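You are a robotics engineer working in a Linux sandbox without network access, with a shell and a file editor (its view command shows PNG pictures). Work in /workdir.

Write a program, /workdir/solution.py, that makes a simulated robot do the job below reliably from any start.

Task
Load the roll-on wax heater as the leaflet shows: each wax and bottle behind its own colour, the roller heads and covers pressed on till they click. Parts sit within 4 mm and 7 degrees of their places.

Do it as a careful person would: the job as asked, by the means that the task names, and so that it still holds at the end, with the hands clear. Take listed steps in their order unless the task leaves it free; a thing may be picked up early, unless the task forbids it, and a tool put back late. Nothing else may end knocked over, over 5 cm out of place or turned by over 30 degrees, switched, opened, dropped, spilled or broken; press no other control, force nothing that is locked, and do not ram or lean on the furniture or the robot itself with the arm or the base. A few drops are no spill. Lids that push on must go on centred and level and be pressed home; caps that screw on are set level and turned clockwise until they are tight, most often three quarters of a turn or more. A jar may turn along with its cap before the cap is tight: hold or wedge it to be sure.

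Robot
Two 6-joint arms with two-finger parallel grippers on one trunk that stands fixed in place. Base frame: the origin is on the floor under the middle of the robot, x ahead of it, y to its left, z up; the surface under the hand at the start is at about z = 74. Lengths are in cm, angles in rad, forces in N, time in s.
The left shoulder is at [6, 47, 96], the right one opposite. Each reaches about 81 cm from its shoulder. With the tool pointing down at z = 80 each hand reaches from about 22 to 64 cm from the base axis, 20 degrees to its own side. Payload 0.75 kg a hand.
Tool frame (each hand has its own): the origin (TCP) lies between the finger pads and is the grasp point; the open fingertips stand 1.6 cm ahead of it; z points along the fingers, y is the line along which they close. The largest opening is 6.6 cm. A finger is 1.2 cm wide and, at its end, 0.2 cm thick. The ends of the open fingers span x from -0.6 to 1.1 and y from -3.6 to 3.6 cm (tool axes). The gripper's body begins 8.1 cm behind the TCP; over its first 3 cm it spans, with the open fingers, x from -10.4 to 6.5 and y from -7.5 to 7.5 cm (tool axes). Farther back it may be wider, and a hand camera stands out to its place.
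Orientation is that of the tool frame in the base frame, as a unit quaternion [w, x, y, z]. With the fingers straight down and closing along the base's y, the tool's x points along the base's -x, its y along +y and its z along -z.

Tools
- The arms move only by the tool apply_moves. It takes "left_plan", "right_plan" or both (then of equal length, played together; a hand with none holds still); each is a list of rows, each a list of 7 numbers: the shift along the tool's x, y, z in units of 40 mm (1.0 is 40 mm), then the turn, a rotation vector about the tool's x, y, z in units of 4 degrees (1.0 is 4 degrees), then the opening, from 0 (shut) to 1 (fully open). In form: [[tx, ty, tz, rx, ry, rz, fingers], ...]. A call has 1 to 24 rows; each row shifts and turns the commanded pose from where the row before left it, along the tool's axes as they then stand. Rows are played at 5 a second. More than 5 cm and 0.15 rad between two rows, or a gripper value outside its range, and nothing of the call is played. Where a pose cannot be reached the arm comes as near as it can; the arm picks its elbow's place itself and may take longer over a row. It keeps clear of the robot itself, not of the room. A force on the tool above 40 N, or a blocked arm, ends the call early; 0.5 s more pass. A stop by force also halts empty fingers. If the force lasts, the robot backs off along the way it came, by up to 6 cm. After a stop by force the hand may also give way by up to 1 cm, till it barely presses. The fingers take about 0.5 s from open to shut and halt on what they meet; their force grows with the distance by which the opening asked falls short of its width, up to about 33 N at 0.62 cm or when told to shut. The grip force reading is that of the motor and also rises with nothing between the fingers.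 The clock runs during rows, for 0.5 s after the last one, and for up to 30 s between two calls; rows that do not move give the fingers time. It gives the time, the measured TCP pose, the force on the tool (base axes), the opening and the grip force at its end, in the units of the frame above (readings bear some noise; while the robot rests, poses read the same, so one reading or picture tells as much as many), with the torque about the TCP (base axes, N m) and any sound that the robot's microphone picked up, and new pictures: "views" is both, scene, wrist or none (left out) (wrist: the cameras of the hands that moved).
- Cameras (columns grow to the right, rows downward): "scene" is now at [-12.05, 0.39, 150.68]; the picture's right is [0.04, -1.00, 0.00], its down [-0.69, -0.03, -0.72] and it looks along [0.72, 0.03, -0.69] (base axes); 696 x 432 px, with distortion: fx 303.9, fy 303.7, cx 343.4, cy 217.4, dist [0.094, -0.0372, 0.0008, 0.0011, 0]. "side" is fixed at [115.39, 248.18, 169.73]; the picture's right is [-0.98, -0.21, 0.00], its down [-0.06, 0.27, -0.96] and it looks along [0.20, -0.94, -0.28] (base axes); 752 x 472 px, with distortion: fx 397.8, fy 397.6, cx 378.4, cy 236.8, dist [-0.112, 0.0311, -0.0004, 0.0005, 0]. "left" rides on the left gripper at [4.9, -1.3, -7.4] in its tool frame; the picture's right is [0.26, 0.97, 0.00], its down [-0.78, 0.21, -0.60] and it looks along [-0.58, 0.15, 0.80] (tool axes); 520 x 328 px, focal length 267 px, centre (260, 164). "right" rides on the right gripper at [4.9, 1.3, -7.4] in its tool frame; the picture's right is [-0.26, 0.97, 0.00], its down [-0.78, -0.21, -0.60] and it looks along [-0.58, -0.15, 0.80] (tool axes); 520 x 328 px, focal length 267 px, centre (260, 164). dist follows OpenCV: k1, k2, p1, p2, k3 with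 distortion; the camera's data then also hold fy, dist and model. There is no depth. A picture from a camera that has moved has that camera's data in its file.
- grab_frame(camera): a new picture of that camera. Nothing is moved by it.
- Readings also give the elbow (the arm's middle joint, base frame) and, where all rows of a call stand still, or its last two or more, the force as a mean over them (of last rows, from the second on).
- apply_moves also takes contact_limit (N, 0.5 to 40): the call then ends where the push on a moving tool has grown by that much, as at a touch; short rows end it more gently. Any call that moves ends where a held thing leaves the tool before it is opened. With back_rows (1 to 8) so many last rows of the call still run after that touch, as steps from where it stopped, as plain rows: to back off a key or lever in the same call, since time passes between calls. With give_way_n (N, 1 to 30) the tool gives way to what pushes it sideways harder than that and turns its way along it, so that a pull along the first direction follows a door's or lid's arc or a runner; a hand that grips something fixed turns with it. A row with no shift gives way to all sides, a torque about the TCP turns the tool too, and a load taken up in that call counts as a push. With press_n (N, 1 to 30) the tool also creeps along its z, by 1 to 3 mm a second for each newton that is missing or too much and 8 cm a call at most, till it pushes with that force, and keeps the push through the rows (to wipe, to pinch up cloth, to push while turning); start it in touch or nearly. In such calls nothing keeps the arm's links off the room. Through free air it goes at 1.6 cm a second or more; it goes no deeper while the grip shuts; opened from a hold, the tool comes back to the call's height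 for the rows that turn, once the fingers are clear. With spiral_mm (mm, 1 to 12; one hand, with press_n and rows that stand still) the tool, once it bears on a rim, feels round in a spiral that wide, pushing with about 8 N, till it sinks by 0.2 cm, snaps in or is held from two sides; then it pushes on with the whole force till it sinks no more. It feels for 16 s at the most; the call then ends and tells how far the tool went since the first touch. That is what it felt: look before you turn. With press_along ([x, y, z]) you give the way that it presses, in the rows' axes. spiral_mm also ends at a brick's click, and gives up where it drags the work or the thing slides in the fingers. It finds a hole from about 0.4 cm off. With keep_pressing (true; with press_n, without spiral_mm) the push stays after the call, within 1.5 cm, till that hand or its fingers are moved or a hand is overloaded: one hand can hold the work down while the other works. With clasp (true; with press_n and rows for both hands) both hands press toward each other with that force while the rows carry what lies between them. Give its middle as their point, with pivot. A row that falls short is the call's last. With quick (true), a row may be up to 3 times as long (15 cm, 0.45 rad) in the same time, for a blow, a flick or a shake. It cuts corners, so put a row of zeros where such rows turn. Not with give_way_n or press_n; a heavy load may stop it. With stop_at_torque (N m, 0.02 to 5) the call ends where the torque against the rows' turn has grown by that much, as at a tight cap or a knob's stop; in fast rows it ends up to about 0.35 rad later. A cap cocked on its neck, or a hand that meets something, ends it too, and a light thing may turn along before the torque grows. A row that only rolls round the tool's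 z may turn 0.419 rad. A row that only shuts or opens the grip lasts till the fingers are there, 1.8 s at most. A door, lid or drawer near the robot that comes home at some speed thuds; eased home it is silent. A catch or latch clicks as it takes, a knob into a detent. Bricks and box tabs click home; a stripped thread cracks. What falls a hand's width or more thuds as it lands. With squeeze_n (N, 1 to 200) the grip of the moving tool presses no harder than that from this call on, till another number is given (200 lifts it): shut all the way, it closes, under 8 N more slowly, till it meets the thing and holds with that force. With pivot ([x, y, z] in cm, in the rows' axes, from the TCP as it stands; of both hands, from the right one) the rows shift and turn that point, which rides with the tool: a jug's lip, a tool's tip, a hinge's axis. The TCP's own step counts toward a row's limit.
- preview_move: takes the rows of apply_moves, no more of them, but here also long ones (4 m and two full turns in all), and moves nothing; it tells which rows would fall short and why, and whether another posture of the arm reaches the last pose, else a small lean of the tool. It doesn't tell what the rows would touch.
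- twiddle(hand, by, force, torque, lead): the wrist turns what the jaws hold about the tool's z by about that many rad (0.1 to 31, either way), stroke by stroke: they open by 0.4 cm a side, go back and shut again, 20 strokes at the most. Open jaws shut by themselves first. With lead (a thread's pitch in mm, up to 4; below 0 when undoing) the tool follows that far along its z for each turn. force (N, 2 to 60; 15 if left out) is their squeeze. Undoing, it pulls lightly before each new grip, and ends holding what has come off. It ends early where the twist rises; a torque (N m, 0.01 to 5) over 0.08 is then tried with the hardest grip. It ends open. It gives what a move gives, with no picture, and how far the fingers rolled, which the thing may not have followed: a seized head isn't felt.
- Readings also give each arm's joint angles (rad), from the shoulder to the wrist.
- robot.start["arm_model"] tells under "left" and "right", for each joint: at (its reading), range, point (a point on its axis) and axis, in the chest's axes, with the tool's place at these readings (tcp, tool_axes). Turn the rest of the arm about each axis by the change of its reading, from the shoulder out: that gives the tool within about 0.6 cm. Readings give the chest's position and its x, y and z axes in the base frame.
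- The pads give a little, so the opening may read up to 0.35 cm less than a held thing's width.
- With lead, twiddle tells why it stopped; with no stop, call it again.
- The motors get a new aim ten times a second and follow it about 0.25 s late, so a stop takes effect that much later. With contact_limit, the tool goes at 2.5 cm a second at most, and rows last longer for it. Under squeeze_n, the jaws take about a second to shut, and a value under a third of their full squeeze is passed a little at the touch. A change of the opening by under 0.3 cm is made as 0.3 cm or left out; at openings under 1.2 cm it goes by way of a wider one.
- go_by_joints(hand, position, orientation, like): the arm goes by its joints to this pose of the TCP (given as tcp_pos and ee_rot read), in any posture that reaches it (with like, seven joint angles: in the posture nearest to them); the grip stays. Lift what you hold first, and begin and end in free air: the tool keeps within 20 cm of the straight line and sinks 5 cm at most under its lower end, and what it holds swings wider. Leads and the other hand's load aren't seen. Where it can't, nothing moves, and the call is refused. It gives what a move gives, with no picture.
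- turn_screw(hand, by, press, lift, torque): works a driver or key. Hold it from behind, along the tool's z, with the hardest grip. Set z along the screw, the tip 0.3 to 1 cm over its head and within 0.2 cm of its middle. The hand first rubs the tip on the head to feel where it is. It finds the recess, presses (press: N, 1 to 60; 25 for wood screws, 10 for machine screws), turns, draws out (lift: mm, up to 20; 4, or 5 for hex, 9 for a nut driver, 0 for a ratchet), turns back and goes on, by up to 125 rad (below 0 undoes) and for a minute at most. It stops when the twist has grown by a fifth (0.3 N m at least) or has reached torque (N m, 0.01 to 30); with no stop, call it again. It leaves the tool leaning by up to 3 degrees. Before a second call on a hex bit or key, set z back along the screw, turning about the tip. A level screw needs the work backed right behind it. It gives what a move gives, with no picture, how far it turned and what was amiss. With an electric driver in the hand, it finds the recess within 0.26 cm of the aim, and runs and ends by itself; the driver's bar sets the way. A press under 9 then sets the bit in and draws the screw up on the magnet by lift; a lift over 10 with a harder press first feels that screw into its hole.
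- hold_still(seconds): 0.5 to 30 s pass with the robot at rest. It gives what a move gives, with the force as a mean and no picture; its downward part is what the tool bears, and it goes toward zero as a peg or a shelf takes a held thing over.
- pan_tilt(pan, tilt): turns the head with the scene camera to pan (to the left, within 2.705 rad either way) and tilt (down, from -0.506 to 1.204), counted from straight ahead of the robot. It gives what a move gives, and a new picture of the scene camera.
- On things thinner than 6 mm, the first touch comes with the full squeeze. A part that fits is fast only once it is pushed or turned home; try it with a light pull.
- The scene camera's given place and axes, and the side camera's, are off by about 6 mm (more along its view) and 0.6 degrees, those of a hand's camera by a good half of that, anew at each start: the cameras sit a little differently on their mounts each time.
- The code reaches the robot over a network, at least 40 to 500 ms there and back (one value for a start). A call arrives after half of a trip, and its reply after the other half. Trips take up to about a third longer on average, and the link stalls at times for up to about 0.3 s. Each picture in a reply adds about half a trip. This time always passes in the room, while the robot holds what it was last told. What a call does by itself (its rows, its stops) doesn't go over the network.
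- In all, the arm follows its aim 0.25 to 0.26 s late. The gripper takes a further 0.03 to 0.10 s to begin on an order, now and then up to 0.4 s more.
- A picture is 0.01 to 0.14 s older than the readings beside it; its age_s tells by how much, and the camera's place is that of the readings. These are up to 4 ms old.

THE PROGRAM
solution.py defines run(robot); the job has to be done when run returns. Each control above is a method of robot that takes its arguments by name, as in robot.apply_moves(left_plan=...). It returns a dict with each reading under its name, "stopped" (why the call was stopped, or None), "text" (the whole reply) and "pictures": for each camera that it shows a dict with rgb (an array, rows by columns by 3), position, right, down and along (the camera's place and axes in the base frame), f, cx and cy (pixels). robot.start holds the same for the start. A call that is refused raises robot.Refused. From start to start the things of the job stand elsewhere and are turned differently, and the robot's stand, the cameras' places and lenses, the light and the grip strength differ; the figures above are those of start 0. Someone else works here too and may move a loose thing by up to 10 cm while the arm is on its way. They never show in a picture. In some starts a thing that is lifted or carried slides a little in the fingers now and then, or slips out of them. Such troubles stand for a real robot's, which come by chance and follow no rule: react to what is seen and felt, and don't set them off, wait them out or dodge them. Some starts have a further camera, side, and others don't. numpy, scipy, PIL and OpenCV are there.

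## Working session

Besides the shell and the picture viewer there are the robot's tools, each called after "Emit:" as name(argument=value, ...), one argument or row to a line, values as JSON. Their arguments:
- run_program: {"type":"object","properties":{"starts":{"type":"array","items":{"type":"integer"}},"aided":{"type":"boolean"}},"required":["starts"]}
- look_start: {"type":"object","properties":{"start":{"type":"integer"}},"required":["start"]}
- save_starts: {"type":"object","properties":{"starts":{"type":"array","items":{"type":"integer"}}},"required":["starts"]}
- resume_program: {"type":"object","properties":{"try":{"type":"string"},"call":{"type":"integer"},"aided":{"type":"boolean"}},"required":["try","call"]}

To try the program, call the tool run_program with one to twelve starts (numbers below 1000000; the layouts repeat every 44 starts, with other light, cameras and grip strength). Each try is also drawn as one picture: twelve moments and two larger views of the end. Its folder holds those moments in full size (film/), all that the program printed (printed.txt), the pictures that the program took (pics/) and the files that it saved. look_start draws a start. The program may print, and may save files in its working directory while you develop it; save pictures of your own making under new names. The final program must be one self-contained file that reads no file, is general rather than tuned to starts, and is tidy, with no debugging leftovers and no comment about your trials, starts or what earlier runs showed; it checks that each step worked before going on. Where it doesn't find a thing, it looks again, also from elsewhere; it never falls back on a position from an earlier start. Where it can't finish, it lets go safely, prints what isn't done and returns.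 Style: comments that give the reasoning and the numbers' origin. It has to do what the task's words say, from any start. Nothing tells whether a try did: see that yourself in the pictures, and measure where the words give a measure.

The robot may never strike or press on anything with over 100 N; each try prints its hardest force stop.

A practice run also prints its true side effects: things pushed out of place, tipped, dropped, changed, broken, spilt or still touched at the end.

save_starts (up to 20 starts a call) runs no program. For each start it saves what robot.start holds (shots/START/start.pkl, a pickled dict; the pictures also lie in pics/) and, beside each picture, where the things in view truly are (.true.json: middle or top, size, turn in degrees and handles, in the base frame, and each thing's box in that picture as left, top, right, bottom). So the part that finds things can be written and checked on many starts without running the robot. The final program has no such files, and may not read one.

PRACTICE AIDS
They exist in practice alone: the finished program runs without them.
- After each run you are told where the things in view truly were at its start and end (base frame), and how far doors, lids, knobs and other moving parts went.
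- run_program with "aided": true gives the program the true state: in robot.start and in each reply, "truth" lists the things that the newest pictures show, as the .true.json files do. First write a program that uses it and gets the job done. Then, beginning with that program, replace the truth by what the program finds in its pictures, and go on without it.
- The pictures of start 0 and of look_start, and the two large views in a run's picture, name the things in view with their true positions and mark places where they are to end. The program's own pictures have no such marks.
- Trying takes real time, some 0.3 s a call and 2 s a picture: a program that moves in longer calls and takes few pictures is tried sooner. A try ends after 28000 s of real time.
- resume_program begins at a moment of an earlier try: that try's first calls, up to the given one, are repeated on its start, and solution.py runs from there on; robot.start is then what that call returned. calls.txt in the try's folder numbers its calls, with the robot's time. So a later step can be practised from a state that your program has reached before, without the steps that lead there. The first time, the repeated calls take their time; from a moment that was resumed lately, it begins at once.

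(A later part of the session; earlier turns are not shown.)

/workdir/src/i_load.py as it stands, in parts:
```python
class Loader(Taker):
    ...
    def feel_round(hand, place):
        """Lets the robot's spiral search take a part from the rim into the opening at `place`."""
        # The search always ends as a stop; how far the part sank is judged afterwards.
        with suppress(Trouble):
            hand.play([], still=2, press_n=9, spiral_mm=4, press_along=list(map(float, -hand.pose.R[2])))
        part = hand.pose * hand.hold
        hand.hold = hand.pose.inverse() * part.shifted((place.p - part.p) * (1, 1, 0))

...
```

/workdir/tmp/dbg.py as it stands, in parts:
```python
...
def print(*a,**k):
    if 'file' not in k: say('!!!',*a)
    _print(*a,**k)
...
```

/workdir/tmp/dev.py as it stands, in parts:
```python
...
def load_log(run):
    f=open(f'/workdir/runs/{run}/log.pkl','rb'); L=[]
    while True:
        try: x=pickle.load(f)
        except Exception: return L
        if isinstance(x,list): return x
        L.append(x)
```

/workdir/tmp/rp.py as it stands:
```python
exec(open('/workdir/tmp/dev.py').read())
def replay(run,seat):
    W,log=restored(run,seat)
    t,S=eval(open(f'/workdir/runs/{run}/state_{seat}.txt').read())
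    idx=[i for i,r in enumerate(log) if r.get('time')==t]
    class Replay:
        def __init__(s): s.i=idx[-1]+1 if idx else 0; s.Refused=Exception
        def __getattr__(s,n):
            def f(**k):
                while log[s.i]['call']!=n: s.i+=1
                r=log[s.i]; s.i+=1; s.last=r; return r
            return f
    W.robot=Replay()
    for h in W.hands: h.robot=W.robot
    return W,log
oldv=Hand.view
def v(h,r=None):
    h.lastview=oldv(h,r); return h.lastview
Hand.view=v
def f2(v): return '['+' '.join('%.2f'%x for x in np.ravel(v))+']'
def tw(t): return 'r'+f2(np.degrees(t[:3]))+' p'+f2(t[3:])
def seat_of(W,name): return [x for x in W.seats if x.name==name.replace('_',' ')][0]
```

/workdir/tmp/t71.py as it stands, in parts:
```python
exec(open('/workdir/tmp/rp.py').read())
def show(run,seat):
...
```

```bash
cd /workdir && cat > tmp/t70.py <<'E'
exec(open('/workdir/tmp/rp.py').read())
import glob
for d in sorted(glob.glob('/workdir/runs/02[0-9]_*/log.pkl')):
    run=d.split('/')[-2]
    try: log=load_log(run)
    except Exception as e: print(run,e); continue
    for i,r in enumerate(log):
        if 'args' in r and 'spiral_mm' in r['args'] and 'text' in r:
            print(run,i+1,repr(r['stopped']),'|',r['text'].split('time:')[0][:330].replace('\n',' '))
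E
python3 tmp/t70.py 2>&1 | cut -c1-480
```

```text
020_start5 447 'stopped in row 2 (left hand): it sank and bears again, or is held from two sides; the commanded pose is now the measured one' | 
020_start5 495 'stopped in row 2 (left hand): it sank and bears again, or is held from two sides; the commanded pose is now the measured one' | 
020_start5 523 'stopped in row 2 (left hand): it sank and bears again, or is held from two sides; the commanded pose is now the measured one' | 
020_start5 602 'stopped in row 2 (left hand): it sank and bears again, or is held from two sides; the commanded pose is now the measured one' | 
021_start2 654 'stopped in row 2 (right hand): it sank and bears again, or is held from two sides; the commanded pose is now the measured one' | 
021_start2 805 None | 
021_start4 584 'stopped in row 2 (left hand): it sank and bears again, or is held from two sides; the commanded pose is now the measured one' | 
021_start6 707 'stopped in row 2 (left hand): it sank and bears again, or is held from two sides; the commanded pose is now the measured one' | 
026_start7 487 None | 
026_start8 535 None | 
026_start9 469 'stopped in row 2 (left hand): it sank and bears again, or is held from two sides; the commanded pose is now the measured one' | 
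028_start20 76 'stopped in row 2 (left hand): it sank and bears again, or is held from two sides; the commanded pose is now the measured one' | 
028_start20 350 'stopped in row 2 (left hand): it sank and bears again, or is held from two sides; the commanded pose is now the measured one' | 
028_start21 405 'stopped in row 2 (left hand): it sank and bears again, or is held from two sides; the commanded pose is now the measured one' | 
028_start22 361 'stopped in row 2 (left hand): it sank and bears again, or is held from two sides; the commanded pose is now the measured one' | 
028_start22 396 'stopped in row 2 (left hand): it sank and bears again, or is held from two sides; the commanded pose is now the measured one' | 
028_start23 351 'stopped in row 2 (left hand): it sank and bears again, or is held from two sides; the commanded pose is now the measured one' | 
028_start24 109 'stopped in row 2 (left hand): it sank and bears again, or is held from two sides; the commanded pose is now the measured one' | 
028_start24 436 'stopped in row 2 (left hand): it sank and bears again, or is held from two sides; the commanded pose is now the measured one' | 
028_start25 60 'stopped in row 2 (left hand): it sank and bears again, or is held from two sides; the commanded pose is now the measured one' | 
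028_start25 386 None | 
028_start26 73 'stopped in row 2 (left hand): it sank and bears again, or is held from two sides; the commanded pose is now the measured one' | 
028_start26 328 'stopped in row 2 (left hand): it sank and bears again, or is held from two sides; the commanded pose is now the measured one' | 
028_start27 269 None | 
028_start27 342 'stopped in row 2 (left hand): it sank and bears again, or is held from two sides; the commanded pose is now the measured one' | 
028_start27 462 'stopped in row 2 (right hand): it sank and bears again, or is held from two sides; the commanded pose is now the measured one' | 
028_start29 354 'stopped in row 2 (left hand): it sank and bears again, or is held from two sides; the commanded pose is now the measured one' | 
028_start30 84 None | 
028_start30 508 None | 
028_start30 517 None | 
028_start30 536 None | 
028_start30 555 None | 
028_start30 574 None | 
028_start30 695 'stopped in row 2 (left hand): it sank and bears again, or is held from two sides; the commanded pose is now the measured one' | 
028_start30 746 'stopped in row 2 (right hand): it sank and bears again, or is held from two sides; the commanded pose is now the measured one' | 
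```

```bash
cd /workdir && cat > tmp/t70.py <<'E'
exec(open('/workdir/tmp/rp.py').read())
for run,ns in (('028_start30',(84,508,517,695)),('028_start27',(269,)),('028_start25',(386,)),('026_start7',(487,)),('026_start8',(535,))):
    log=load_log(run)
    for n in ns:
        r=log[n-1]; print(run,n,{k:v for k,v in r.items() if k not in('truth','pictures','args') and 'joint' not in k and 'chest' not in k and 'elbow' not in k and k!='text'}); print(r['text'][:900]); print('dt',r['time']-log[n-2]['time'])
E
python3 tmp/t70.py 2>&1 | cut -c1-700; cat tmp/spy.py
```

```text
028_start30 84 {'stopped': None, 'time': 258.7, 'left_tcp_pos': [30.39, -0.47, 83.21], 'left_ee_rot': [-0.039, 0.716, 0.694, -0.054], 'left_force': [2.6, -3.4, 10.2], 'left_mean force': [2.33, -1.47, 8.33], 'left_ft_torque': [0.41, -0.22, 0.05], 'left_opening': 3.73, 'left_gripper_force': 31.3, 'right_tcp_pos': [40.06, -10.96, 84.58], 'right_ee_rot': [-0.107, 0.858, -0.3, -0.402], 'right_force': [-1.8, -1.6, 0.3], 'right_mean force': [-1.22, -0.81, 0.58], 'right_ft_torque': [-0.05, -0.04, -0.01], 'right_opening': 6.6, 'right_gripper_force': 0.0, 'the left tool went since the first touch': [0.11, -0.51, -0.58], 'head pan, tilt': [0.002, 0.901], 'tag': '', 'call': 'apply_moves'}
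time: 258.7
left_tcp_pos: [30.39, -0.47, 83.21]
left_ee_rot: [-0.039, 0.716, 0.694, -0.054]
left_force: [2.6, -3.4, 10.2]
left_mean force: [2.33, -1.47, 8.33]
left_ft_torque: [0.41, -0.22, 0.05]
left_opening: 3.73
left_gripper_force: 31.3
left_joint angles: [1.051, 0.808, 0.0, 1.08, 0.127, 1.306, -0.588]
left_elbow: [18.82, 24.61, 112.38]
right_tcp_pos: [40.06, -10.96, 84.58]
right_ee_rot: [-0.107, 0.858, -0.3, -0.402]
right_force: [-1.8, -1.6, 0.3]
right_mean force: [-1.22, -0.81, 0.58]
right_ft_torque: [-0.05, -0.04, -0.01]
right_opening: 6.6
right_gripper_force: 0.0
right_joint angles: [0.534, 0.883, 0.0, 1.127, 0.754, 1.583, -2.108]
right_elbow: [29.2, -33.29, 110.39]
left joints allow a turn about the tool's z of: [2.443, -3.665]
the left tool went since the first touch: [0.11, -0.51, -0.58]
chest position: [0.0, -0.0, 95.99]
chest axes: [[1.0, 0.0, 0.0001], [0.0, 1.0, 0.0], [-0.000
dt 16.69999999999999
028_start30 508 {'stopped': None, 'time': 1833.5, 'left_tcp_pos': [30.43, -8.11, 88.74], 'left_ee_rot': [0.2, 0.703, -0.671, 0.121], 'left_force': [-1.9, 2.4, 6.6], 'left_mean force': [-0.41, -0.34, 9.1], 'left_ft_torque': [-0.32, 0.1, 0.01], 'left_opening': 3.68, 'left_gripper_force': 32.1, 'right_tcp_pos': [20.31, -18.98, 92.25], 'right_ee_rot': [0.222, -0.419, 0.874, 0.109], 'right_force': [-0.4, -0.8, 0.2], 'right_mean force': [0.05, -0.15, 0.67], 'right_ft_torque': [-0.01, 0.03, -0.01], 'right_opening': 6.6, 'right_gripper_force': 0.1, 'the left tool went since the first touch': [-0.07, 0.24, -0.09], 'head pan, tilt': [0.002, 0.901], 'tag': '', 'call': 'apply_moves'}
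time: 1833.5
left_tcp_pos: [30.43, -8.11, 88.74]
left_ee_rot: [0.2, 0.703, -0.671, 0.121]
left_force: [-1.9, 2.4, 6.6]
left_mean force: [-0.41, -0.34, 9.1]
left_ft_torque: [-0.32, 0.1, 0.01]
left_opening: 3.68
left_gripper_force: 32.1
left_joint angles: [1.052, 0.723, 0.0, 1.119, 0.38, 0.97, 2.503]
left_elbow: [18.1, 25.91, 114.52]
right_tcp_pos: [20.31, -18.98, 92.25]
right_ee_rot: [0.222, -0.419, 0.874, 0.109]
right_force: [-0.4, -0.8, 0.2]
right_mean force: [0.05, -0.15, 0.67]
right_ft_torque: [-0.01, 0.03, -0.01]
right_opening: 6.6
right_gripper_force: 0.1
right_joint angles: [1.182, -0.288, 0.0, 2.447, -0.269, 0.517, 0.49]
right_elbow: [4.91, -49.59, 126.5]
left joints allow a turn about the tool's z of: [5.411, -0.524]
the left tool went since the first touch: [-0.07, 0.24, -0.09]
chest position: [0.0, -0.0, 95.99]
chest axes: [[1.0, 0.0, 0.0001], [0.0, 1.0, 0.0], [-0.0001, 0.0, 1.
dt 17.0
028_start30 517 {'stopped': None, 'time': 1869.7, 'left_tcp_pos': [30.98, -8.15, 88.77], 'left_ee_rot': [0.203, 0.693, -0.682, 0.118], 'left_force': [-7.3, 6.0, 11.9], 'left_mean force': [-1.9, -0.75, 9.17], 'left_ft_torque': [0.04, 0.38, -0.07], 'left_opening': 3.68, 'left_gripper_force': 32.2, 'right_tcp_pos': [39.45, -19.23, 92.42], 'right_ee_rot': [-0.071, 0.916, -0.318, -0.233], 'right_force': [-1.0, 0.0, 0.6], 'right_mean force': [-1.24, -0.55, 0.25], 'right_ft_torque': [0.04, -0.02, -0.02], 'right_opening': 6.6, 'right_gripper_force': 0.1, 'the left tool went since the first touch': [0.1, -0.09, -0.09], 'head pan, tilt': [0.002, 0.901], 'tag': '', 'call': 'apply_moves'}
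time: 1869.7
left_tcp_pos: [30.98, -8.15, 88.77]
left_ee_rot: [0.203, 0.693, -0.682, 0.118]
left_force: [-7.3, 6.0, 11.9]
left_mean force: [-1.9, -0.75, 9.17]
left_ft_torque: [0.04, 0.38, -0.07]
left_opening: 3.68
left_gripper_force: 32.2
left_joint angles: [1.038, 0.744, 0.0, 1.082, 0.393, 1.004, 2.464]
left_elbow: [18.49, 25.69, 114.1]
right_tcp_pos: [39.45, -19.23, 92.42]
right_ee_rot: [-0.071, 0.916, -0.318, -0.233]
right_force: [-1.0, 0.0, 0.6]
right_mean force: [-1.24, -0.55, 0.25]
right_ft_torque: [0.04, -0.02, -0.02]
right_opening: 6.6
right_gripper_force: 0.1
right_joint angles: [0.496, 0.456, 0.0, 1.466, 0.443, 1.457, -2.082]
right_elbow: [22.28, -38.19, 120.31]
left joints allow a turn about the tool's z of: [5.411, -0.524]
the left tool went since the first touch: [0.1, -0.09, -0.09]
chest position: [-0.01, 0.01, 95.99]
chest axes: [[1.0, 0.0, 0.0002], [0.0, 1.0, -0.0001], [-
dt 17.0
028_start30 695 {'stopped': 'stopped in row 2 (left hand): it sank and bears again, or is held from two sides; the commanded pose is now the measured one', 'time': 2417.3, 'left_tcp_pos': [30.38, 7.66, 87.94], 'left_ee_rot': [-0.014, -0.706, 0.708, 0.032], 'left_force': [-0.3, 0.6, 0.9], 'left_mean force': [-0.54, 0.23, 9.17], 'left_ft_torque': [-0.15, -0.03, 0.0], 'left_opening': 3.68, 'left_gripper_force': 32.9, 'right_tcp_pos': [18.4, -4.86, 94.28], 'right_ee_rot': [0.236, -0.414, 0.872, 0.111], 'right_force': [-0.2, -2.3, -2.0], 'right_mean force': [0.07, -0.46, 0.94], 'right_ft_torque': [0.08, 0.01, 0.1], 'right_opening': 6.6, 'right_gripper_force': 0.0, 'the left tool went since the fi
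time: 2417.3
left_tcp_pos: [30.38, 7.66, 87.94]
left_ee_rot: [-0.014, -0.706, 0.708, 0.032]
left_force: [-0.3, 0.6, 0.9]
left_mean force: [-0.54, 0.23, 9.17]
left_ft_torque: [-0.15, -0.03, 0.0]
left_opening: 3.68
left_gripper_force: 32.9
left_joint angles: [0.998, 0.503, 0.0, 1.463, 0.045, 1.23, 2.55]
left_elbow: [16.69, 30.5, 119.4]
right_tcp_pos: [18.4, -4.86, 94.28]
right_ee_rot: [0.236, -0.414, 0.872, 0.111]
right_force: [-0.2, -2.3, -2.0]
right_mean force: [0.07, -0.46, 0.94]
right_ft_torque: [0.08, 0.01, 0.1]
right_opening: 6.6
right_gripper_force: 0.0
right_joint angles: [1.398, 0.079, 0.0, 1.974, -0.415, 0.661, 0.785]
right_elbow: [7.4, -38.79, 125.41]
left joints allow a turn about the tool's z of: [5.585, -0.524]
the left tool went since the first touch: [-0.43, 0.23, -0.7]
chest position: [0.01, -0.0, 95.99]
chest axes: [[1.0, 0.0, 0.0], [0.0, 1.0, 0.0], [0.0, 0.0, 1.0]]
head 
dt 6.5
028_start27 269 {'stopped': None, 'time': 737.2, 'left_tcp_pos': [15.71, 20.82, 96.57], 'left_ee_rot': [0.187, 0.412, 0.885, -0.108], 'left_force': [1.3, 0.9, 0.2], 'left_mean force': [0.27, -0.25, 0.08], 'left_ft_torque': [0.0, 0.01, -0.02], 'left_opening': 6.6, 'left_gripper_force': 0.1, 'right_tcp_pos': [28.73, 7.97, 88.56], 'right_ee_rot': [-0.036, 0.713, -0.696, -0.078], 'right_force': [-0.2, 1.0, 6.4], 'right_mean force': [-0.8, -0.64, 9.49], 'right_ft_torque': [0.04, 0.07, -0.05], 'right_opening': 2.3, 'right_gripper_force': 33.0, 'the right tool went since the first touch': [-0.22, 0.13, -0.43], 'head pan, tilt': [0.002, 0.901], 'tag': '', 'call': 'apply_moves'}
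time: 737.2
left_tcp_pos: [15.71, 20.82, 96.57]
left_ee_rot: [0.187, 0.412, 0.885, -0.108]
left_force: [1.3, 0.9, 0.2]
left_mean force: [0.27, -0.25, 0.08]
left_ft_torque: [0.0, 0.01, -0.02]
left_opening: 6.6
left_gripper_force: 0.1
left_joint angles: [1.323, -0.464, 0.0, 2.403, -0.209, 0.805, 0.567]
left_elbow: [4.02, 54.9, 125.51]
right_tcp_pos: [28.73, 7.97, 88.56]
right_ee_rot: [-0.036, 0.713, -0.696, -0.078]
right_force: [-0.2, 1.0, 6.4]
right_mean force: [-0.8, -0.64, 9.49]
right_ft_torque: [0.04, 0.07, -0.05]
right_opening: 2.3
right_gripper_force: 33.0
right_joint angles: [1.138, 0.894, 0.0, 0.74, 0.124, 1.389, -0.473]
right_elbow: [17.42, -22.4, 110.1]
right joints allow a turn about the tool's z of: [3.491, -2.443]
the right tool went since the first touch: [-0.22, 0.13, -0.43]
chest position: [0.01, -0.02, 96.0]
chest axes: [[1.0, 0.0, 0.0001], [0.0, 1.0, 0.0], [-0.0001, 0.0, 
dt 17.0
028_start25 386 {'stopped': None, 'time': 1096.5, 'left_tcp_pos': [28.18, -1.54, 87.33], 'left_ee_rot': [0.051, 0.698, 0.714, 0.011], 'left_force': [-1.2, 2.4, 12.0], 'left_mean force': [-0.9, 2.23, 9.29], 'left_ft_torque': [0.43, 0.32, -0.07], 'left_opening': 3.71, 'left_gripper_force': 30.4, 'right_tcp_pos': [39.43, -10.46, 91.24], 'right_ee_rot': [-0.123, 0.888, -0.319, -0.308], 'right_force': [-1.0, 0.1, 0.9], 'right_mean force': [-1.07, -0.66, 0.22], 'right_ft_torque': [-0.01, 0.01, 0.0], 'right_opening': 6.6, 'right_gripper_force': 0.0, 'the left tool went since the first touch': [0.14, -0.22, -0.33], 'head pan, tilt': [0.0, 0.902], 'tag': '', 'call': 'apply_moves'}
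time: 1096.5
left_tcp_pos: [28.18, -1.54, 87.33]
left_ee_rot: [0.051, 0.698, 0.714, 0.011]
left_force: [-1.2, 2.4, 12.0]
left_mean force: [-0.9, 2.23, 9.29]
left_ft_torque: [0.43, 0.32, -0.07]
left_opening: 3.71
left_gripper_force: 30.4
left_joint angles: [1.164, 0.654, 0.0, 1.22, -0.065, 1.182, -0.363]
left_elbow: [15.1, 25.89, 116.18]
right_tcp_pos: [39.43, -10.46, 91.24]
right_ee_rot: [-0.123, 0.888, -0.319, -0.308]
right_force: [-1.0, 0.1, 0.9]
right_mean force: [-1.07, -0.66, 0.22]
right_ft_torque: [-0.01, 0.01, 0.0]
right_opening: 6.6
right_gripper_force: 0.0
right_joint angles: [0.583, 0.646, 0.0, 1.248, 0.653, 1.475, -2.011]
right_elbow: [25.01, -34.4, 116.4]
left joints allow a turn about the tool's z of: [2.618, -3.316]
the left tool went since the first touch: [0.14, -0.22, -0.33]
chest position: [-0.02, 0.02, 96.01]
chest axes: [[1.0, 0.0, 0.0002], [0.0, 1.0, -0.0002], [-0.00
dt 17.299999999999955
026_start7 487 {'stopped': None, 'time': 1742.2, 'left_tcp_pos': [28.28, -8.09, 88.32], 'left_ee_rot': [0.158, 0.717, 0.671, -0.106], 'left_force': [-1.8, -0.6, 5.3], 'left_mean force': [-0.89, 0.77, 8.92], 'left_ft_torque': [-0.3, -0.04, -0.03], 'left_opening': 3.71, 'left_gripper_force': 31.4, 'right_tcp_pos': [17.3, -20.46, 93.48], 'right_ee_rot': [0.212, -0.439, 0.866, 0.113], 'right_force': [-0.3, 0.3, 0.4], 'right_mean force': [0.1, 0.21, 0.53], 'right_ft_torque': [0.0, 0.04, 0.0], 'right_opening': 6.61, 'right_gripper_force': 0.0, 'the left tool went since the first touch': [-0.3, 0.4, -0.48], 'head pan, tilt': [0.002, 0.901], 'tag': '', 'call': 'apply_moves'}
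time: 1742.2
left_tcp_pos: [28.28, -8.09, 88.32]
left_ee_rot: [0.158, 0.717, 0.671, -0.106]
left_force: [-1.8, -0.6, 5.3]
left_mean force: [-0.89, 0.77, 8.92]
left_ft_torque: [-0.3, -0.04, -0.03]
left_opening: 3.71
left_gripper_force: 31.4
left_joint angles: [1.155, 0.681, 0.0, 1.185, 0.119, 0.911, -0.539]
left_elbow: [15.5, 25.48, 115.58]
right_tcp_pos: [17.3, -20.46, 93.48]
right_ee_rot: [0.212, -0.439, 0.866, 0.113]
right_force: [-0.3, 0.3, 0.4]
right_mean force: [0.1, 0.21, 0.53]
right_ft_torque: [0.0, 0.04, 0.0]
right_opening: 6.61
right_gripper_force: 0.0
right_joint angles: [1.265, -0.403, 0.0, 2.489, -0.251, 0.606, 0.501]
right_elbow: [4.09, -52.99, 125.9]
left joints allow a turn about the tool's z of: [2.443, -3.491]
the left tool went since the first touch: [-0.3, 0.4, -0.48]
chest position: [0.01, -0.01, 96.01]
chest axes: [[1.0, 0.0, 0.0], [0.0, 1.0, 0.0001], [0.0, -0.0001, 
dt 17.0
026_start8 535 {'stopped': None, 'time': 1720.1, 'left_tcp_pos': [37.63, 18.64, 89.79], 'left_ee_rot': [0.1, 0.903, 0.3, -0.291], 'left_force': [-0.9, 0.3, 0.3], 'left_mean force': [-0.84, 0.54, 0.38], 'left_ft_torque': [-0.03, -0.04, -0.05], 'left_opening': 6.58, 'left_gripper_force': 0.0, 'right_tcp_pos': [28.47, 7.84, 88.61], 'right_ee_rot': [0.042, -0.669, 0.735, 0.102], 'right_force': [0.6, 1.7, 12.2], 'right_mean force': [-0.52, -0.68, 9.34], 'right_ft_torque': [-0.18, 0.04, 0.02], 'right_opening': 2.3, 'right_gripper_force': 32.7, 'the right tool went since the first touch': [-0.16, -0.06, -0.61], 'head pan, tilt': [0.0, 0.901], 'tag': '', 'call': 'apply_moves'}
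time: 1720.1
left_tcp_pos: [37.63, 18.64, 89.79]
left_ee_rot: [0.1, 0.903, 0.3, -0.291]
left_force: [-0.9, 0.3, 0.3]
left_mean force: [-0.84, 0.54, 0.38]
left_ft_torque: [-0.03, -0.04, -0.05]
left_opening: 6.58
left_gripper_force: 0.0
left_joint angles: [0.48, 0.49, 0.0, 1.552, 0.564, 1.422, -2.199]
left_elbow: [23.2, 37.99, 119.6]
right_tcp_pos: [28.47, 7.84, 88.61]
right_ee_rot: [0.042, -0.669, 0.735, 0.102]
right_force: [0.6, 1.7, 12.2]
right_mean force: [-0.52, -0.68, 9.34]
right_ft_torque: [-0.18, 0.04, 0.02]
right_opening: 2.3
right_gripper_force: 32.7
right_joint angles: [1.129, 0.838, 0.0, 0.852, 0.162, 1.297, -0.38]
right_elbow: [17.2, -23.19, 111.6]
right joints allow a turn about the tool's z of: [3.316, -2.618]
the right tool went since the first touch: [-0.16, -0.06, -0.61]
chest position: [-0.03, -0.02, 96.0]
chest axes: [[1.0, 0.0, 0.0002], [0.0, 1.0, 0.0001], [-0.0002, -0
dt 16.899999999999864


import pickle
np.set_printoptions(precision=2,suppress=True,linewidth=200)
class Spy:
    def __init__(s,robot): s.r=robot; s.start=robot.start; s.Refused=robot.Refused; s.log=[]; s.file=open('log.pkl','wb'); s.tag=''; s.last=robot.start; s.truth=robot.start.get('truth',[])
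    def __getattr__(s,n):
        def f(**k):
            r=getattr(s.r,n)(**k); pickle.dump(dict(r,tag=s.tag,call=n,args=k),s.file); s.file.flush(); s.log.append(n); s.last=r if 'time' in r else s.last; s.truth=r.get('truth') or s.truth; return r
        return f
def shape_of(name):
    if 'dock' in name: return dock_shape()
    if 'piece' in name: return piece_shape()
    if 'cartridge' in name: return cartridge_shape(name.split()[0])
    if 'roller' in name: return head_shape()
    if 'cover' in name: return cover_shape()
    if 'bottle' in name: return bottle_shape('blue' if 'clean' in name else 'purple')
def run(robot):
    robot=Spy(robot)
    work(robot)
```

```bash
cd /workdir && cat > tmp/t71.py <<'E'
exec(open('/workdir/tmp/rp.py').read())
import glob
for d in sorted(glob.glob('/workdir/runs/0[12][0-9]_*/log.pkl')):
    run=d.split('/')[-2]
    if int(run[:3])<18: continue
    try: log=load_log(run)
    except Exception as e: print(run,e); continue
    for i,r in enumerate(log):
        if r.get('stopped') and ('left the' in r['stopped'] or 'no longer' in r['stopped'] or 'slip' in r['stopped'] or 'lost' in r['stopped']):
            h='left' if 'left_plan' in r['args'] else 'right'
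            j=max(k for k in range(i) if log[k].get('args',{}).get('squeeze_n')==200)
            print(run,i+1,r['stopped'][:70],'rows',len(r['args'][h+'_plan']),'calls since grip',i-j,'t %.1f'%(r['time']-log[j]['time']),r[h+'_tcp_pos'],'from',log[j][h+'_tcp_pos'],log[j][h+'_opening'])
E
python3 tmp/t71.py 2>&1 | cut -c1-260
```

```text
018_start1 31 stopped in row 4 (right hand): the held thing left the tool; the comma rows 24 calls since grip 3 t 13.4 [41.99, -5.91, 80.02] from [48.91, -5.34, 78.02] 4.91
018_start12 266 stopped in row 4 (right hand): the held thing left the tool; the comma rows 13 calls since grip 4 t 13.3 [35.32, -1.48, 93.62] from [56.32, -33.02, 76.6] 2.32
018_start4 30 stopped in row 24 (left hand): the held thing left the tool; the comma rows 24 calls since grip 1 t 6.0 [41.66, 6.17, 78.38] from [45.4, 1.61, 77.77] 5.06
019_start19 20 stopped in row 24 (right hand): the held thing left the tool; the comm rows 24 calls since grip 2 t 11.3 [41.62, -5.79, 79.5] from [49.43, -5.71, 77.9] 5.1
021_start6 561 stopped in row 4 (right hand): the held thing left the tool; the comma rows 4 calls since grip 1 t 1.5 [62.64, -34.01, 87.68] from [62.76, -34.09, 84.19] 2.34
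026_start10 20 stopped in row 3 (left hand): the held thing left the tool; the comman rows 6 calls since grip 2 t 7.0 [41.06, 3.65, 78.65] from [54.24, 5.81, 77.57] 5.08
028_start21 21 stopped in row 18 (left hand): the held thing left the tool; the comma rows 24 calls since grip 3 t 15.8 [31.96, 3.66, 79.03] from [49.52, 4.32, 77.53] 5.12
028_start24 20 stopped in row 9 (right hand): the held thing left the tool; the comma rows 11 calls since grip 2 t 8.4 [28.89, -1.74, 79.33] from [51.22, -6.64, 77.59] 4.93
028_start25 350 stopped in row 8 (left hand): the held thing left the tool; the comman rows 21 calls since grip 3 t 6.5 [52.7, 22.16, 97.86] from [56.01, 25.74, 79.01] 3.71
```

```bash
cd /workdir && sed -n 26,60p runs/028_start30/debug.txt | cut -c1-200; cat tmp/res.py; sed -n 120,140p tmp/dbg.py; cat tmp/x7.py
```

```text
#64 SEAT rose hand piece t 192.8 cpu 45
  #64 seize plan left [63.02 37.04 78.68] lean 0 tool tilt 0 w 3.8/5.6 true [63.0, 36.7, 78.7] tilt 0 yaw -91.0
  #66 confirm True r[-0.12 0.13 -2.10] p[-0.11 -0.26 0.10] err [-0.00 -0.02 -0.00] [-2.34 3.09 1.92]
  #67 confirm True r[-0.01 0.02 0.97] p[0.04 0.10 0.00] err [-0.00 -0.02 0.03] [-2.16 2.97 2.10]
      #71 l miss r[0.48 0.98 0.07] p[-0.34 0.19 -0.80] F [0.30 0.30 -2.50] w 3.77 
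      #73 l miss r[1.72 0.18 -0.30] p[-0.23 0.24 -1.42] F [0.60 -1.10 0.70] w 3.77 
   #76 v2 mid [0.10 0.71 14.20] foot [-0.01 0.92 9.96] yaw 1.7 lean 3.3 sup 0.80/145 true mid [0.06 0.70 14.10] yaw 1 tilt 4 | chg r[-0.37 -3.21 1.87] p[0.41 -0.44 0.53]
      #77 l miss r[1.96 0.23 -0.05] p[0.10 0.55 -1.36] F [-0.10 -0.20 -1.00] w 3.77 
      #78 l miss r[2.04 0.31 -0.14] p[0.05 0.60 -1.24] F [-0.60 1.40 -0.20] w 3.77 
      #79 l miss r[0.73 -0.48 -0.13] p[0.15 0.23 -0.66] F [2.90 -6.60 11.60] w 3.74 
      #80 l miss r[0.95 0.17 0.66] p[0.16 0.44 -0.62] F [1.40 -0.60 5.60] w 3.74 
   #81 v1 mid [-0.48 0.85 7.47] foot [-0.63 0.85 3.22] yaw -0.3 lean 2.0 sup 0.77/72 true mid [-0.55 0.87 7.50] yaw -1 tilt 3 | chg r[1.00 -0.31 -0.93] p[-0.02 0.07 -0.00]
      #82 l miss r[0.05 -0.29 0.44] p[0.19 0.13 0.57] F [0.10 0.40 13.60] w 3.74 
      #83 l miss r[-0.19 -0.53 0.54] p[0.20 0.01 0.49] F [-0.40 -2.00 16.80] w 3.74 
      #84 l miss r[0.08 -0.05 -0.38] p[0.30 -0.50 -0.09] F [2.60 -3.40 10.20] w 3.73 
      #85 l miss r[-0.32 -0.13 -0.27] p[-0.10 -0.90 0.97] F [-4.40 9.60 16.60] w 3.73 
      #86 l miss r[-0.32 -0.29 -0.27] p[-0.10 -0.90 0.97] F [-2.50 6.90 25.50] w 3.73 
      #87 l miss r[-0.02 -0.62 -0.61] p[-0.12 -0.86 0.50] F [0.50 0.30 19.00] w 3.73 
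      #88 l miss r[-0.12 -0.38 -0.93] p[-0.13 -0.72 0.83] F [-1.60 6.30 26.10] w 3.73 
      #89 l miss r[-0.04 -0.63 -0.93] p[-0.19 -0.74 0.75] F [-2.10 4.30 30.50] w 3.74 
      #90 l miss r[-0.02 0.03 -0.70] p[-0.21 -0.80 0.38] F [-1.10 4.40 -2.20] w 3.74 
      #91 l miss r[-0.10 0.11 -0.70] p[-0.40 -1.01 0.60] F [-2.80 3.50 -0.60] w 5.64 
   #95 v2 mid [1.16 0.78 6.51] foot [0.65 0.85 2.29] yaw -0.6 lean 7.0 sup 0.44/181 true mid [0.86 0.85 6.40] yaw 0 tilt 17 | chg r[6.94 -1.26 0.07] p[0.27 0.15 -0.19]
!!! rose hand piece: the hand piece does not sit as it should
  #96 seize plan right [30.03 -1.60 80.52] lean 7 tool tilt 7 w 3.8/5.6 true [30.0, -1.7, 80.4] tilt 17 yaw -93.0
  #98 confirm False [('[30.03 -1.60 80.52]', True)]
!!! rose hand piece: a part is no longer where it was
#100 dock [28.54 -1.36 74.00] -93.0 [([29.2, -0.8, 75.7], -93.0)]
  #123-125 inspect [64.17 34.72 77.40] lean 90 sc 0.50 -> None true [69.9, 36.7, 78.7] tilt 0 yaw -88.0
  #138-140 inspect [69.19 42.06 77.40] lean 90 sc 0.59 -> None true [69.9, 36.7, 78.7] tilt 0 yaw -88.0
  #205 seize plan left [69.89 36.89 78.74] lean 0 tool tilt 17 w 3.8/5.6 true [69.9, 36.7, 78.7] tilt 0 yaw -88.0
  #206 confirm True r[0.00 -0.00 1.68] p[-0.04 0.26 -0.01] err [-0.00 -0.00 0.08] [2.04 -3.23 1.10]
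  #207 confirm True r[0.00 -0.00 0.41] p[0.03 0.16 -0.03] err [-0.00 0.00 0.16] [2.10 -3.10 1.08]
      #211 l miss r[-0.11 0.90 -0.04] p[-0.13 0.00 -0.69] F [0.10 0.30 -2.70] w 3.73 
      #215 l miss r[0.36 -0.96 -0.61] p[-0.10 0.10 0.27] F [-0.10 -0.10 15.90] w 3.73 
# usage: res.py run_dir seat_name [extra lines]  -> writes tmp/x5.py and tells the call to resume from
import sys,re
t,S=eval(open(f'/workdir/runs/{sys.argv[1]}/state_{sys.argv[2]}.txt').read())
open('/workdir/tmp/x5.py','w').write(f'STATE={S!r}\n'+'\n'.join(sys.argv[3:])+'\n')
print([l for l in open(f'/workdir/runs/{sys.argv[1]}/calls.txt') if abs(float(l.split()[1])-t)<.06][-1:],t)
            if seat.after is None or seat.after.done: W.fill(seat)
            if not seat.done and STOP: break
        W.let_go()
        for h in W.hands: W.park(h)
        _print('not done:',[x.name for x in W.seats[FIRST:NSEATS] if not x.done])
    except Exception as e:
        import traceback; say(traceback.format_exc()); print(repr(e))
FIRST=0; PRE=lambda W:None
NSEATS=14; STOP=True
_print=print
def print(*a,**k):
    if 'file' not in k: say('!!!',*a)
    _print(*a,**k)
@wrapm(Surveyor,'survey')
def _(old,W):
    old(W); say(f'#{len(W.robot.log)} survey',[(f2(b.pose.p[:2]),round(float(b.score),2)) for b in W.loose],'missing',sum(W.missing().values()))

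NSEATS=14; STOP=False
DROPPED=set()
@wrapm(Loader,'put')
def _(old,W,hand,seat):
    k=W.seats.index(seat); seed=int(abs(W.hands[0].mount.p[0])*1e5); rng=np.random.default_rng(seed+k)
    if k in DROPPED or k not in DROPS(seed): return old(W,hand,seat)
    DROPPED.add(k); part=hand.held; st=W.setting(hand,seat,hand.hold,2)
    if not st: return old(W,hand,seat)
    W.park(W.other(hand))
    first=W.raised(hand,st[1].shifted((seat.kind.over+1)*EZ)*hand.hold.inverse(),2.0)
    way=hand.between(hand.pose,first,3); j=int(rng.uniform(0.1,0.62)*len(way))
    lift=max(0,max(2.5-W.room(hand,p) for p in way[:j+3]))*2.5
    way=[hand.pulled_in(p.shifted(lift*EZ)) for p in way]
    W.travel(hand,way[max(j-2,0)])
    rows=[]
    for i in range(4):
        p=hand.command.shifted(way[j+i-1].p-way[max(j+i-2,0)].p); step=hand.command.inverse()*p
        rows.append([*map(float,step.p/4),0,0,0,0.0 if i<1 else (part.shape.size[1]+0.5)/WIDEST]); hand.command=p
    r=W.robot.apply_moves(**{hand.name+'_plan':rows},views='none'); hand.note(r); hand.aim=hand.read
    if r['stopped']: hand.command=hand.read
    hand.grip(0); say('DROP',seat.name,f2((hand.pose*hand.hold).p),r.get('heard'))
    raise Trouble('injected drop')
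DROPS=lambda seed:[(0,3,6,9,12,7),(1,4,7,10,13,5),(2,5,8,11,9,6)][seed%3]
```

```bash
cd /workdir && cat tmp/rp.py; cat src/a_geom.py | sed -n 1,80p
```

```text
exec(open('/workdir/tmp/dev.py').read())
def replay(run,seat):
    W,log=restored(run,seat)
    t,S=eval(open(f'/workdir/runs/{run}/state_{seat}.txt').read())
    idx=[i for i,r in enumerate(log) if r.get('time')==t]
    class Replay:
        def __init__(s): s.i=idx[-1]+1 if idx else 0; s.Refused=Exception
        def __getattr__(s,n):
            def f(**k):
                while log[s.i]['call']!=n: s.i+=1
                r=log[s.i]; s.i+=1; s.last=r; return r
            return f
    W.robot=Replay()
    for h in W.hands: h.robot=W.robot
    return W,log
oldv=Hand.view
def v(h,r=None):
    h.lastview=oldv(h,r); return h.lastview
Hand.view=v
def f2(v): return '['+' '.join('%.2f'%x for x in np.ravel(v))+']'
def tw(t): return 'r'+f2(np.degrees(t[:3]))+' p'+f2(t[3:])
def seat_of(W,name): return [x for x in W.seats if x.name==name.replace('_',' ')][0]
import copy
import itertools
import re
from collections import Counter
from contextlib import contextmanager, suppress
from functools import cached_property, lru_cache, partial

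import cv2
import numpy as np
from scipy.spatial.transform import Rotation

# ---------------------------------------------------------------- geometry
# Lengths are cm and angles degrees unless a name or comment says otherwise.
EX, EY, EZ = np.eye(3)


def unit(v):
    return v / np.maximum(np.linalg.norm(v, axis=-1, keepdims=True), 1e-12)


def turn(axis, degrees):
    return Rotation.from_rotvec(np.radians(degrees) * unit(np.asarray(axis, float))).as_matrix()


def rotvec(R):
    return Rotation.from_matrix(R).as_rotvec()


def wrap(degrees, period=360.0):
    return (degrees + period / 2) % period - period / 2


class Pose:
    """A rigid placement: rotation matrix R and position p."""

    def __init__(self, p=(0, 0, 0), R=np.eye(3)):
        self.p, self.R = np.array(p, float), np.array(R, float)

    def __mul__(self, other):
        return Pose(self.p + self.R @ other.p, self.R @ other.R)

    def inverse(self):
        return Pose(-self.R.T @ self.p, self.R.T)

    def carry(self, points):
        return np.asarray(points, float) @ self.R.T + self.p

    def shifted(self, shift):
        return Pose(self.p + shift, self.R)

    def moved(self, twist):
        """Turned about its own origin by twist[:3] (rad), shifted by twist[3:]; base axes."""
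        return Pose(self.p + twist[3:], Rotation.from_rotvec(twist[:3]).as_matrix() @ self.R)

    def twist_from(self, other):
        return np.r_[rotvec(self.R @ other.R.T), self.p - other.p]

    @property
    def yaw(self):
        return np.degrees(np.arctan2(self.R[1, 0], self.R[0, 0]))

    @property
    def lean(self):
        return np.degrees(np.arccos(np.clip(self.R[2, 2], -1, 1)))


def standing(x, y, z, yaw):
    return Pose((x, y, z), turn(EZ, yaw))


def sigmas(lean, yaw, across, height):
    """Standard deviations of a twist from those of lean, yaw (degrees), place and height."""
    return np.r_[np.radians([lean, lean, yaw]), across, across, height]
```

```bash
cd /workdir && cat src/c_seek.py; sed -n 200,348p src/c_view.py
```

```text
def attitudes(shape, step, fallen):
    """The ways that a shape can stand, or also lie, at yaws `step` degrees apart."""
    upright = [turn(EZ, yaw) for yaw in range(0, 1 if shape.round else 180, step)]
    return upright + [turn(EZ, yaw) @ R for R in shape.rests[1:] for yaw in range(0, 360, step) if fallen]


def seeds(view, shape, centre, reach, fallen):
    """Places on the table that cover all where the picture has the shape's colours."""
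    shifts = grid(EX, EY, reach, 0.7)
    # Beyond the work area lie the leaflet and the floor, whose colours are those of the parts.
    shifts = shifts[np.all((centre + shifts >= AREA[0]) & (centre + shifts <= AREA[1]), axis=1)]
    scores = np.zeros(len(shifts))
    for R in attitudes(shape, 45, fallen) if len(shifts) else ():
        rows = np.c_[shape.resting(R, centre).carry(shape.spots[:, :3]), shape.spots[:, 3], np.ones(len(shape.spots))]
        scores = np.maximum(scores, look_up(view, view.colour_maps, rows, shifts))
    places = []
    while len(places) < 20 and scores.max(initial=0) > 0.35:
        best = shifts[np.argmax(scores)]
        places.append(centre + best)
        scores[np.linalg.norm(shifts - best, axis=1) < 3] = 0
    return places


def seek(view, shape, poses, reach, screens=(), spread=sigmas(0.7, 8, 1.0, 0.1), tries=1):
    """The best of these poses of a shape, shifted level by up to `reach`: a fitted, rated body."""
    guesses = [Body(shape, pose, spread) for pose in poses]
    distance = np.linalg.norm(guesses[0].middle - view.camera.p)
    small = view.reduced(distance)
    shifts = grid(EX, EY, reach, 1.5 * distance / small.focal[0])
    for body in guesses:
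        edges, colours = scan(small, [body], [body, *screens], shifts, least=0.4)
        best = np.argmax(edges + 0.6 * colours)
        body.pose = body.prior = body.pose.shifted(shifts[best])
        body.score = edges[best] + 0.6 * colours[best]
    guesses = sorted(guesses, key=lambda b: -b.score)[:tries]
    for body in guesses:
        still = copy.copy(view)
        still.prior, still.spread = view.frame, sigmas(0.01, 0.01, 0.01, 0.01)
        fit([still], [body], screens, (2.5, 1.6, 1.0) if small.width == view.width else (4, 2.5, 1.6, 1.0))
        rate(view, body, screens)
    return max(guesses, key=lambda b: b.score)


def examine(views, shape, place, screens):
    """The best pose near a place for a part that may have fallen over; `real` if it is there.

    Where no attitude of rest fits, it may be propped on something: the best is then jostled."""
    loose, chance = sigmas(5, 8, 1.0, 0.5), np.random.default_rng(0)

    def judged(pose):
        body, trials = Body(shape, pose, loose), [copy.copy(view) for view in views]
        for trial in trials:
            lock(trial, [body], screens, reach=1.5, rolls=[0], tries=1)
        fit(trials, [body], screens, (3, 2, 1.3, 1))
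        ratings = []
        for trial in trials:
            rate(trial, body, screens)
            ratings.append((body.edges, body.colours))
        body.edges, body.colours = np.mean(ratings, 0)
        # The rim of a tray or the leaflet's print can bring these two shares up to 1.0 together.
        body.real = body.support + body.edges > 1.04 and body.shown > 50 and body.colours > 0.3
        return body

    best = max((judged(seek(view, shape, [shape.resting(turn(EZ, yaw) @ R, place) for yaw in range(0, 360, 15)],
                            3.5, screens, loose, 3).pose) for view in views for R in shape.rests), key=merit)
    for _ in range(12):
        if best.real or best.colours < 0.5:
            break
        poses = [shape.resting(turn(chance.normal(size=3), chance.uniform(0, 50)) @ best.pose.R,
                               np.r_[best.middle[:2], place[2] + chance.uniform(0, 0.8)]) for _ in range(30)]
        best = max([best] + [judged(seek(view, shape, poses, 2.5, screens, loose, 3).pose) for view in views], key=merit)
    return best


def refind(view, bodies, screens, spread, reach=2.5, tries=6):
    """Fits standing bodies, whose places are some cm off together, and a view that leans by degrees.

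    From above, a part is a nest of like rectangles that a fit easily mistakes for each other. So
    it starts from several guesses, and that one wins whose edges are there most and missed least."""
    start, guesses = view.frame, []
    distance = min(np.linalg.norm(b.middle - view.camera.p) for b in bodies)
    shifts = grid(EX, EY, reach, 1.5 * distance / view.reduced(distance).focal[0])
    for lean, yaw in itertools.product(((0, 0), (3, 0), (-3, 0), (0, 3), (0, -3)), (0, 3.5, -3.5)):
        view.frame = start.moved(np.r_[np.radians([*lean, yaw]), 0, 0, 0])
        edges, colours = scan(view.reduced(distance), bodies, [*bodies, *screens], shifts, least=0.4)
        best = np.argmax(edges + 0.3 * colours)
        guesses.append((edges[best] + 0.3 * colours[best], view.frame, shifts[best]))
    results = []
    for _, view.frame, shift in sorted(guesses, key=lambda g: -g[0])[:tries]:
        seen = [Body(b.shape, b.pose.shifted(shift), spread) for b in bodies]
        fit([view], seen, screens, (5, 3.5, 2.3, 1.5, 1))
        results.append((sum(map(merit, seen)), view.frame, seen))
    _, view.frame, seen = max(results, key=lambda r: r[0])
    for _ in range(2):
        for k, body in enumerate(seen):
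            if body.support < 0.75:
                poses = [Pose(body.pose.p, turn(EZ, yaw) @ body.pose.R) for yaw in (0, -5, 5)]
                again = seek(view, body.shape, poses, 1.5, [*seen[:k], *seen[k + 1:], *screens])
                again.spread = spread
                seen[k] = max(body, again, key=merit)
        fit([view], seen, screens, (2.3, 1.5, 1, 0.8))
    for k, body in enumerate(seen):
        rate(view, body, [*seen[:k], *seen[k + 1:], *screens])
    return seen


def rate(view, body, screens):
    """Leaves on a fitted body a score, and `real`: whether both its edges and colours are there."""
    small = view.reduced(np.linalg.norm(body.middle - view.camera.p))
    body.edges, body.colours = (s[0] for s in scan(small, [body], [body, *screens], np.zeros((1, 3))))
    # A corner of a thing matches by chance more easily than the whole of it.
    body.score = (body.edges + 0.5 * body.colours) * body.shown / (body.shown + 12)
    body.real = body.score > 0.45 and body.edges > 0.25 and body.colours > 0.3
    return body.real


def detect(view, shapes, centre, reach, known=(), fallen=False):
    """All things of these shapes that stand, or also lie, within reach of a place; best first.

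    What mostly shares its pixels, or its ground, with a better or known thing is a part of that."""
    kept, taken = [], np.zeros_like(view.free, np.uint8)
    for body in known:
        taken |= view.patch(body.corners)

    def best_at(shape, place):
        poses = [shape.resting(R, np.r_[place[:2], centre[2]]) for R in attitudes(shape, 15, fallen)]
        return seek(view, shape, poses, 2.8, [*known, *kept], tries=3 if fallen else 1)

    found = [best_at(shape, place) for shape in shapes for place in seeds(view, shape, centre, reach, fallen)]
    for body in sorted(found, key=lambda b: -b.score):
        if body.score < 0.35 or any(clash(body, other) for other in [*kept, *known]):
            continue
        if (view.patch(body.corners) & taken).any():
            # The things found since may hide a part of this one.
            body = best_at(body.shape, body.middle)
        own = view.patch(body.corners) * view.free
        if body.real and (own & taken).sum() < 0.7 * own.sum() \
                and not any(clash(body, other) for other in [*kept, *known]):
            kept.append(body)
            taken |= own
    return kept


def clash(a, b):
    """Whether two resting bodies are nearer than real things can be, give or take a centimetre."""
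    outlines = [cv2.convexHull(np.float32(x.corners[:, :2])) for x in (a, b)]
    return cv2.intersectConvexConvex(*outlines)[0] > min(map(cv2.contourArea, outlines)) / 4 \
        or np.linalg.norm((a.middle - b.middle)[:2]) < (a.shape.size[1] + b.shape.size[1]) / 2 + 0.6
        self.local = rows[:, :3]
        self.pixels = view.project(points)[0]
        self.length = np.linalg.norm(along, axis=1) * body.shape.spacing
        self.along = unit(along)
        self.normal = self.along[:, ::-1] * (1, -1)
        self.contrast = rows[:, 9] * np.sign((side * self.normal).sum(1))
        # A sample that is foreshortened to a few pixels tells less than a long one.
        self.weight = rows[:, 10] * np.clip(self.length / 6, 0, 1)

    def __len__(self):
        return len(self.local)

    def search(self, reach):
        """Finds the steps of colour within `reach` pixels of each sample, to a part of a pixel."""
        offsets = np.arange(-reach - 1.5, reach + 1.51, self.STEP)
        taps = np.linspace(-0.5, 0.5, 5)[:, None] * np.clip(self.length, 3, 12)[:, None, None]
        grid = self.pixels[:, None, None] + taps[:, :, None] * self.along[:, None, None] \
            + offsets[:, None] * self.normal[:, None, None]
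        profile = self.view.sample(grid).mean(1)
        change = (profile[:, 3:] + profile[:, 2:-1] - profile[:, 1:-2] - profile[:, :-3]) / 2
        bright = change.mean(2)
        strength = np.sqrt((change ** 2).mean(2))
        left, mid, right = strength[:, :-2], strength[:, 1:-1], strength[:, 2:]
        peak = (mid > left) & (mid >= right) & (bright[:, 1:-1] * self.contrast[:, None] >= 0)
        between = 0.5 * (left - right) / np.minimum(left - 2 * mid + right, -1e-6)
        self.found = (offsets[2:-3] + self.STEP / 2) + self.STEP * np.clip(between, -0.5, 0.5)
        # Grain gives steps of some 3 grey levels; beside a strong step, a weak one is its halo.
        nearby = cv2.dilate(mid, np.ones((1, 11), np.uint8))
        self.belief = peak * mid ** 2 / (mid ** 2 + 7.0 ** 2) * (mid / np.maximum(nearby, 1e-3)) ** 2

    def misfit(self, blur):
        """For each sample: how far the likeliest step lies from the model's edge, and its worth."""
        points = self.body.pose.carry(self.local)
        at = ((self.view.project(points)[0] - self.pixels) * self.normal).sum(1)
        miss = self.found - at[:, None]
        odds = self.belief * np.exp(-0.5 * (miss / blur) ** 2)
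        total = odds.sum(1)
        return points, (odds * miss).sum(1) / np.maximum(total, 1e-9), total / (total + 0.15)


def fit(views, bodies, screens=(), blurs=(3, 2, 1.3, 0.8)):
    """Moves the views and the free bodies till the model's edges lie on the pictures' steps.

    Gauss-Newton on all twists at once, each held to its prior by its spread. `blurs` is how many
    pixels a step may lie off in each round; `screens` only hide.
    Leaves on each body `shown`, the amount of its visible edges, and `support`, the share found."""
    free = [b for b in bodies if b.spread is not None]
    slot = {id(x): slice(6 * k, 6 * k + 6) for k, x in enumerate(list(views) + free)}
    stiffness = np.concatenate([1 / x.spread ** 2 for x in list(views) + free])
    traces = []

    def add(view, body, points, slopes, miss, weight):
        J = np.zeros((len(miss), len(stiffness)))
        J[:, slot[id(view)]] = -np.c_[np.cross(points - view.frame.p, slopes), slopes]
        if body.spread is not None:
            J[:, slot[id(body)]] = np.c_[np.cross(points - body.pose.p, slopes), slopes]
        return J.T @ (J * weight[:, None]), J.T @ (weight * miss)

    for blur in blurs:
        traces = [t for t in (Trace(v, b, [*bodies, *screens]) for v in views for b in bodies) if len(t)]
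        for t in traces:
            t.search(2.5 * blur + 1)
        for _ in range(4):
            A = np.diag(stiffness)
            b = -stiffness * np.concatenate([v.frame.twist_from(v.prior) for v in views]
                                            + [x.pose.twist_from(x.prior) for x in free])
            terms = []
            for t in traces:
                points, miss, worth = t.misfit(blur)
                slopes = np.einsum("ni,nij->nj", t.normal, t.view.slopes(points))
                # Neighbouring samples err together, so each counts as if it were 1.5 blurs off.
                terms.append(add(t.view, t.body, points, slopes, miss, worth * t.weight / (1.5 * blur) ** 2))
            for dA, db in terms:
                A, b = A + dA, b + db
            step = np.linalg.solve(A, b)
            for v in views:
                v.frame = v.frame.moved(step[slot[id(v)]])
            for x in free:
                x.pose = x.pose.moved(step[slot[id(x)]])
    for body in bodies:
        mine = [t for t in traces if t.body is body]
        body.shown = sum(t.weight.sum() for t in mine)
        body.support = sum((t.misfit(0.7)[2] * t.weight).sum() for t in mine) / max(body.shown, 1e-9)


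def merit(body):
    """A third of a fitted body's edge samples meet some step of the picture by chance."""
    return (body.support - 0.35) * body.shown


def look_up(view, maps, rows, shifts):
    """The weighted mean of the maps at points (rows: point, map's number, weight), for each shift."""
    rows = rows[::1 + len(rows) // 200]
    pixels = view.project((rows[:, :3] + shifts[:, None]).astype(np.float32))[0]
    x = np.clip(pixels[..., 0] + 0.5, 0, view.width - 1).astype(int)
    y = np.clip(pixels[..., 1] + 0.5, 0, view.height - 1).astype(int)
    return maps[rows[:, 3].astype(int), y, x] @ rows[:, 4] / max(rows[:, 4].sum(), 3)


def scan(view, movers, bodies, shifts, least=0.0):
    """How well the picture shows the movers at each of these shifts: (edges, colours), 0 to 1.

    A sample that a shift takes out of sight counts as not found. Edges are looked up only where
    the colours reach the share `least` of their best, which saves most of the work."""
    eye = view.camera.p
    edges, colours = [], []
    for body in movers:
        t = Trace(view, body, bodies)
        direction = np.round(np.arctan2(t.normal[:, 1], t.normal[:, 0]) * 16 / np.pi).astype(int) % 16
        edges.append(np.c_[body.pose.carry(t.local), direction, t.weight])
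        points = body.pose.carry(body.shape.spots[:, :3])
        keep = view.sees(*view.project(points)) & in_sight(eye, points, body, bodies)
        colours.append(np.c_[points, body.shape.spots[:, 3], np.ones(len(points))][keep])
    colours = look_up(view, view.colour_maps, np.vstack(colours), shifts)
    likely, scores = colours >= least * colours.max(), np.zeros(len(shifts))
    scores[likely] = look_up(view, view.edge_maps, np.vstack(edges), shifts[likely])
    return scores, colours


def grid(u, v, reach, step):
    """Shifts along the directions u and v, on a disc."""
    ticks = np.arange(-int(reach / step), int(reach / step) + 1) * step
    a, b = (m.ravel() for m in np.meshgrid(ticks, ticks))
    keep = np.hypot(a, b) <= reach
    return a[keep, None] * u + b[keep, None] * v


def lock(view, bodies, screens=(), reach=2.0, rolls=(0, -2.5, 2.5, -5, 5), tries=2):
    """Corrects a view whose place is some cm and degrees off, against bodies taken as they are.

    `screens` only hide. Gives the share of the bodies' visible edges that the picture shows."""
    start, camera = view.frame, view.camera
    fixed = [Body(b.shape, b.pose) for b in bodies]
    distance = min(np.linalg.norm(b.middle - camera.p) for b in bodies)
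    guesses = []
    for roll in rolls:
        view.frame = Pose(camera.p, turn(camera.R[:, 2], roll) @ camera.R) * view.mount.inverse()
        small = view.reduced(distance)
        shifts = grid(camera.R[:, 0], camera.R[:, 1], reach, 1.5 * distance / small.focal[0])
        edges, colours = scan(small, fixed, fixed + list(screens), shifts)
        best = np.argmax(edges + 0.5 * colours)
        guesses.append((edges[best] + 0.5 * colours[best], view.frame.shifted(-shifts[best])))
    results = []
    for _, view.frame in [(0, start), *sorted(guesses, key=lambda g: -g[0])[:tries]]:
        fit([view], fixed, screens, (3.5, 2.5, 1.6, 1.0))
        found = sum(b.support * b.shown for b in fixed)
        results.append((sum(map(merit, fixed)), found / max(sum(b.shown for b in fixed), 5), view.frame))
    _, support, view.frame = max(results, key=lambda r: r[0])
    return support
```

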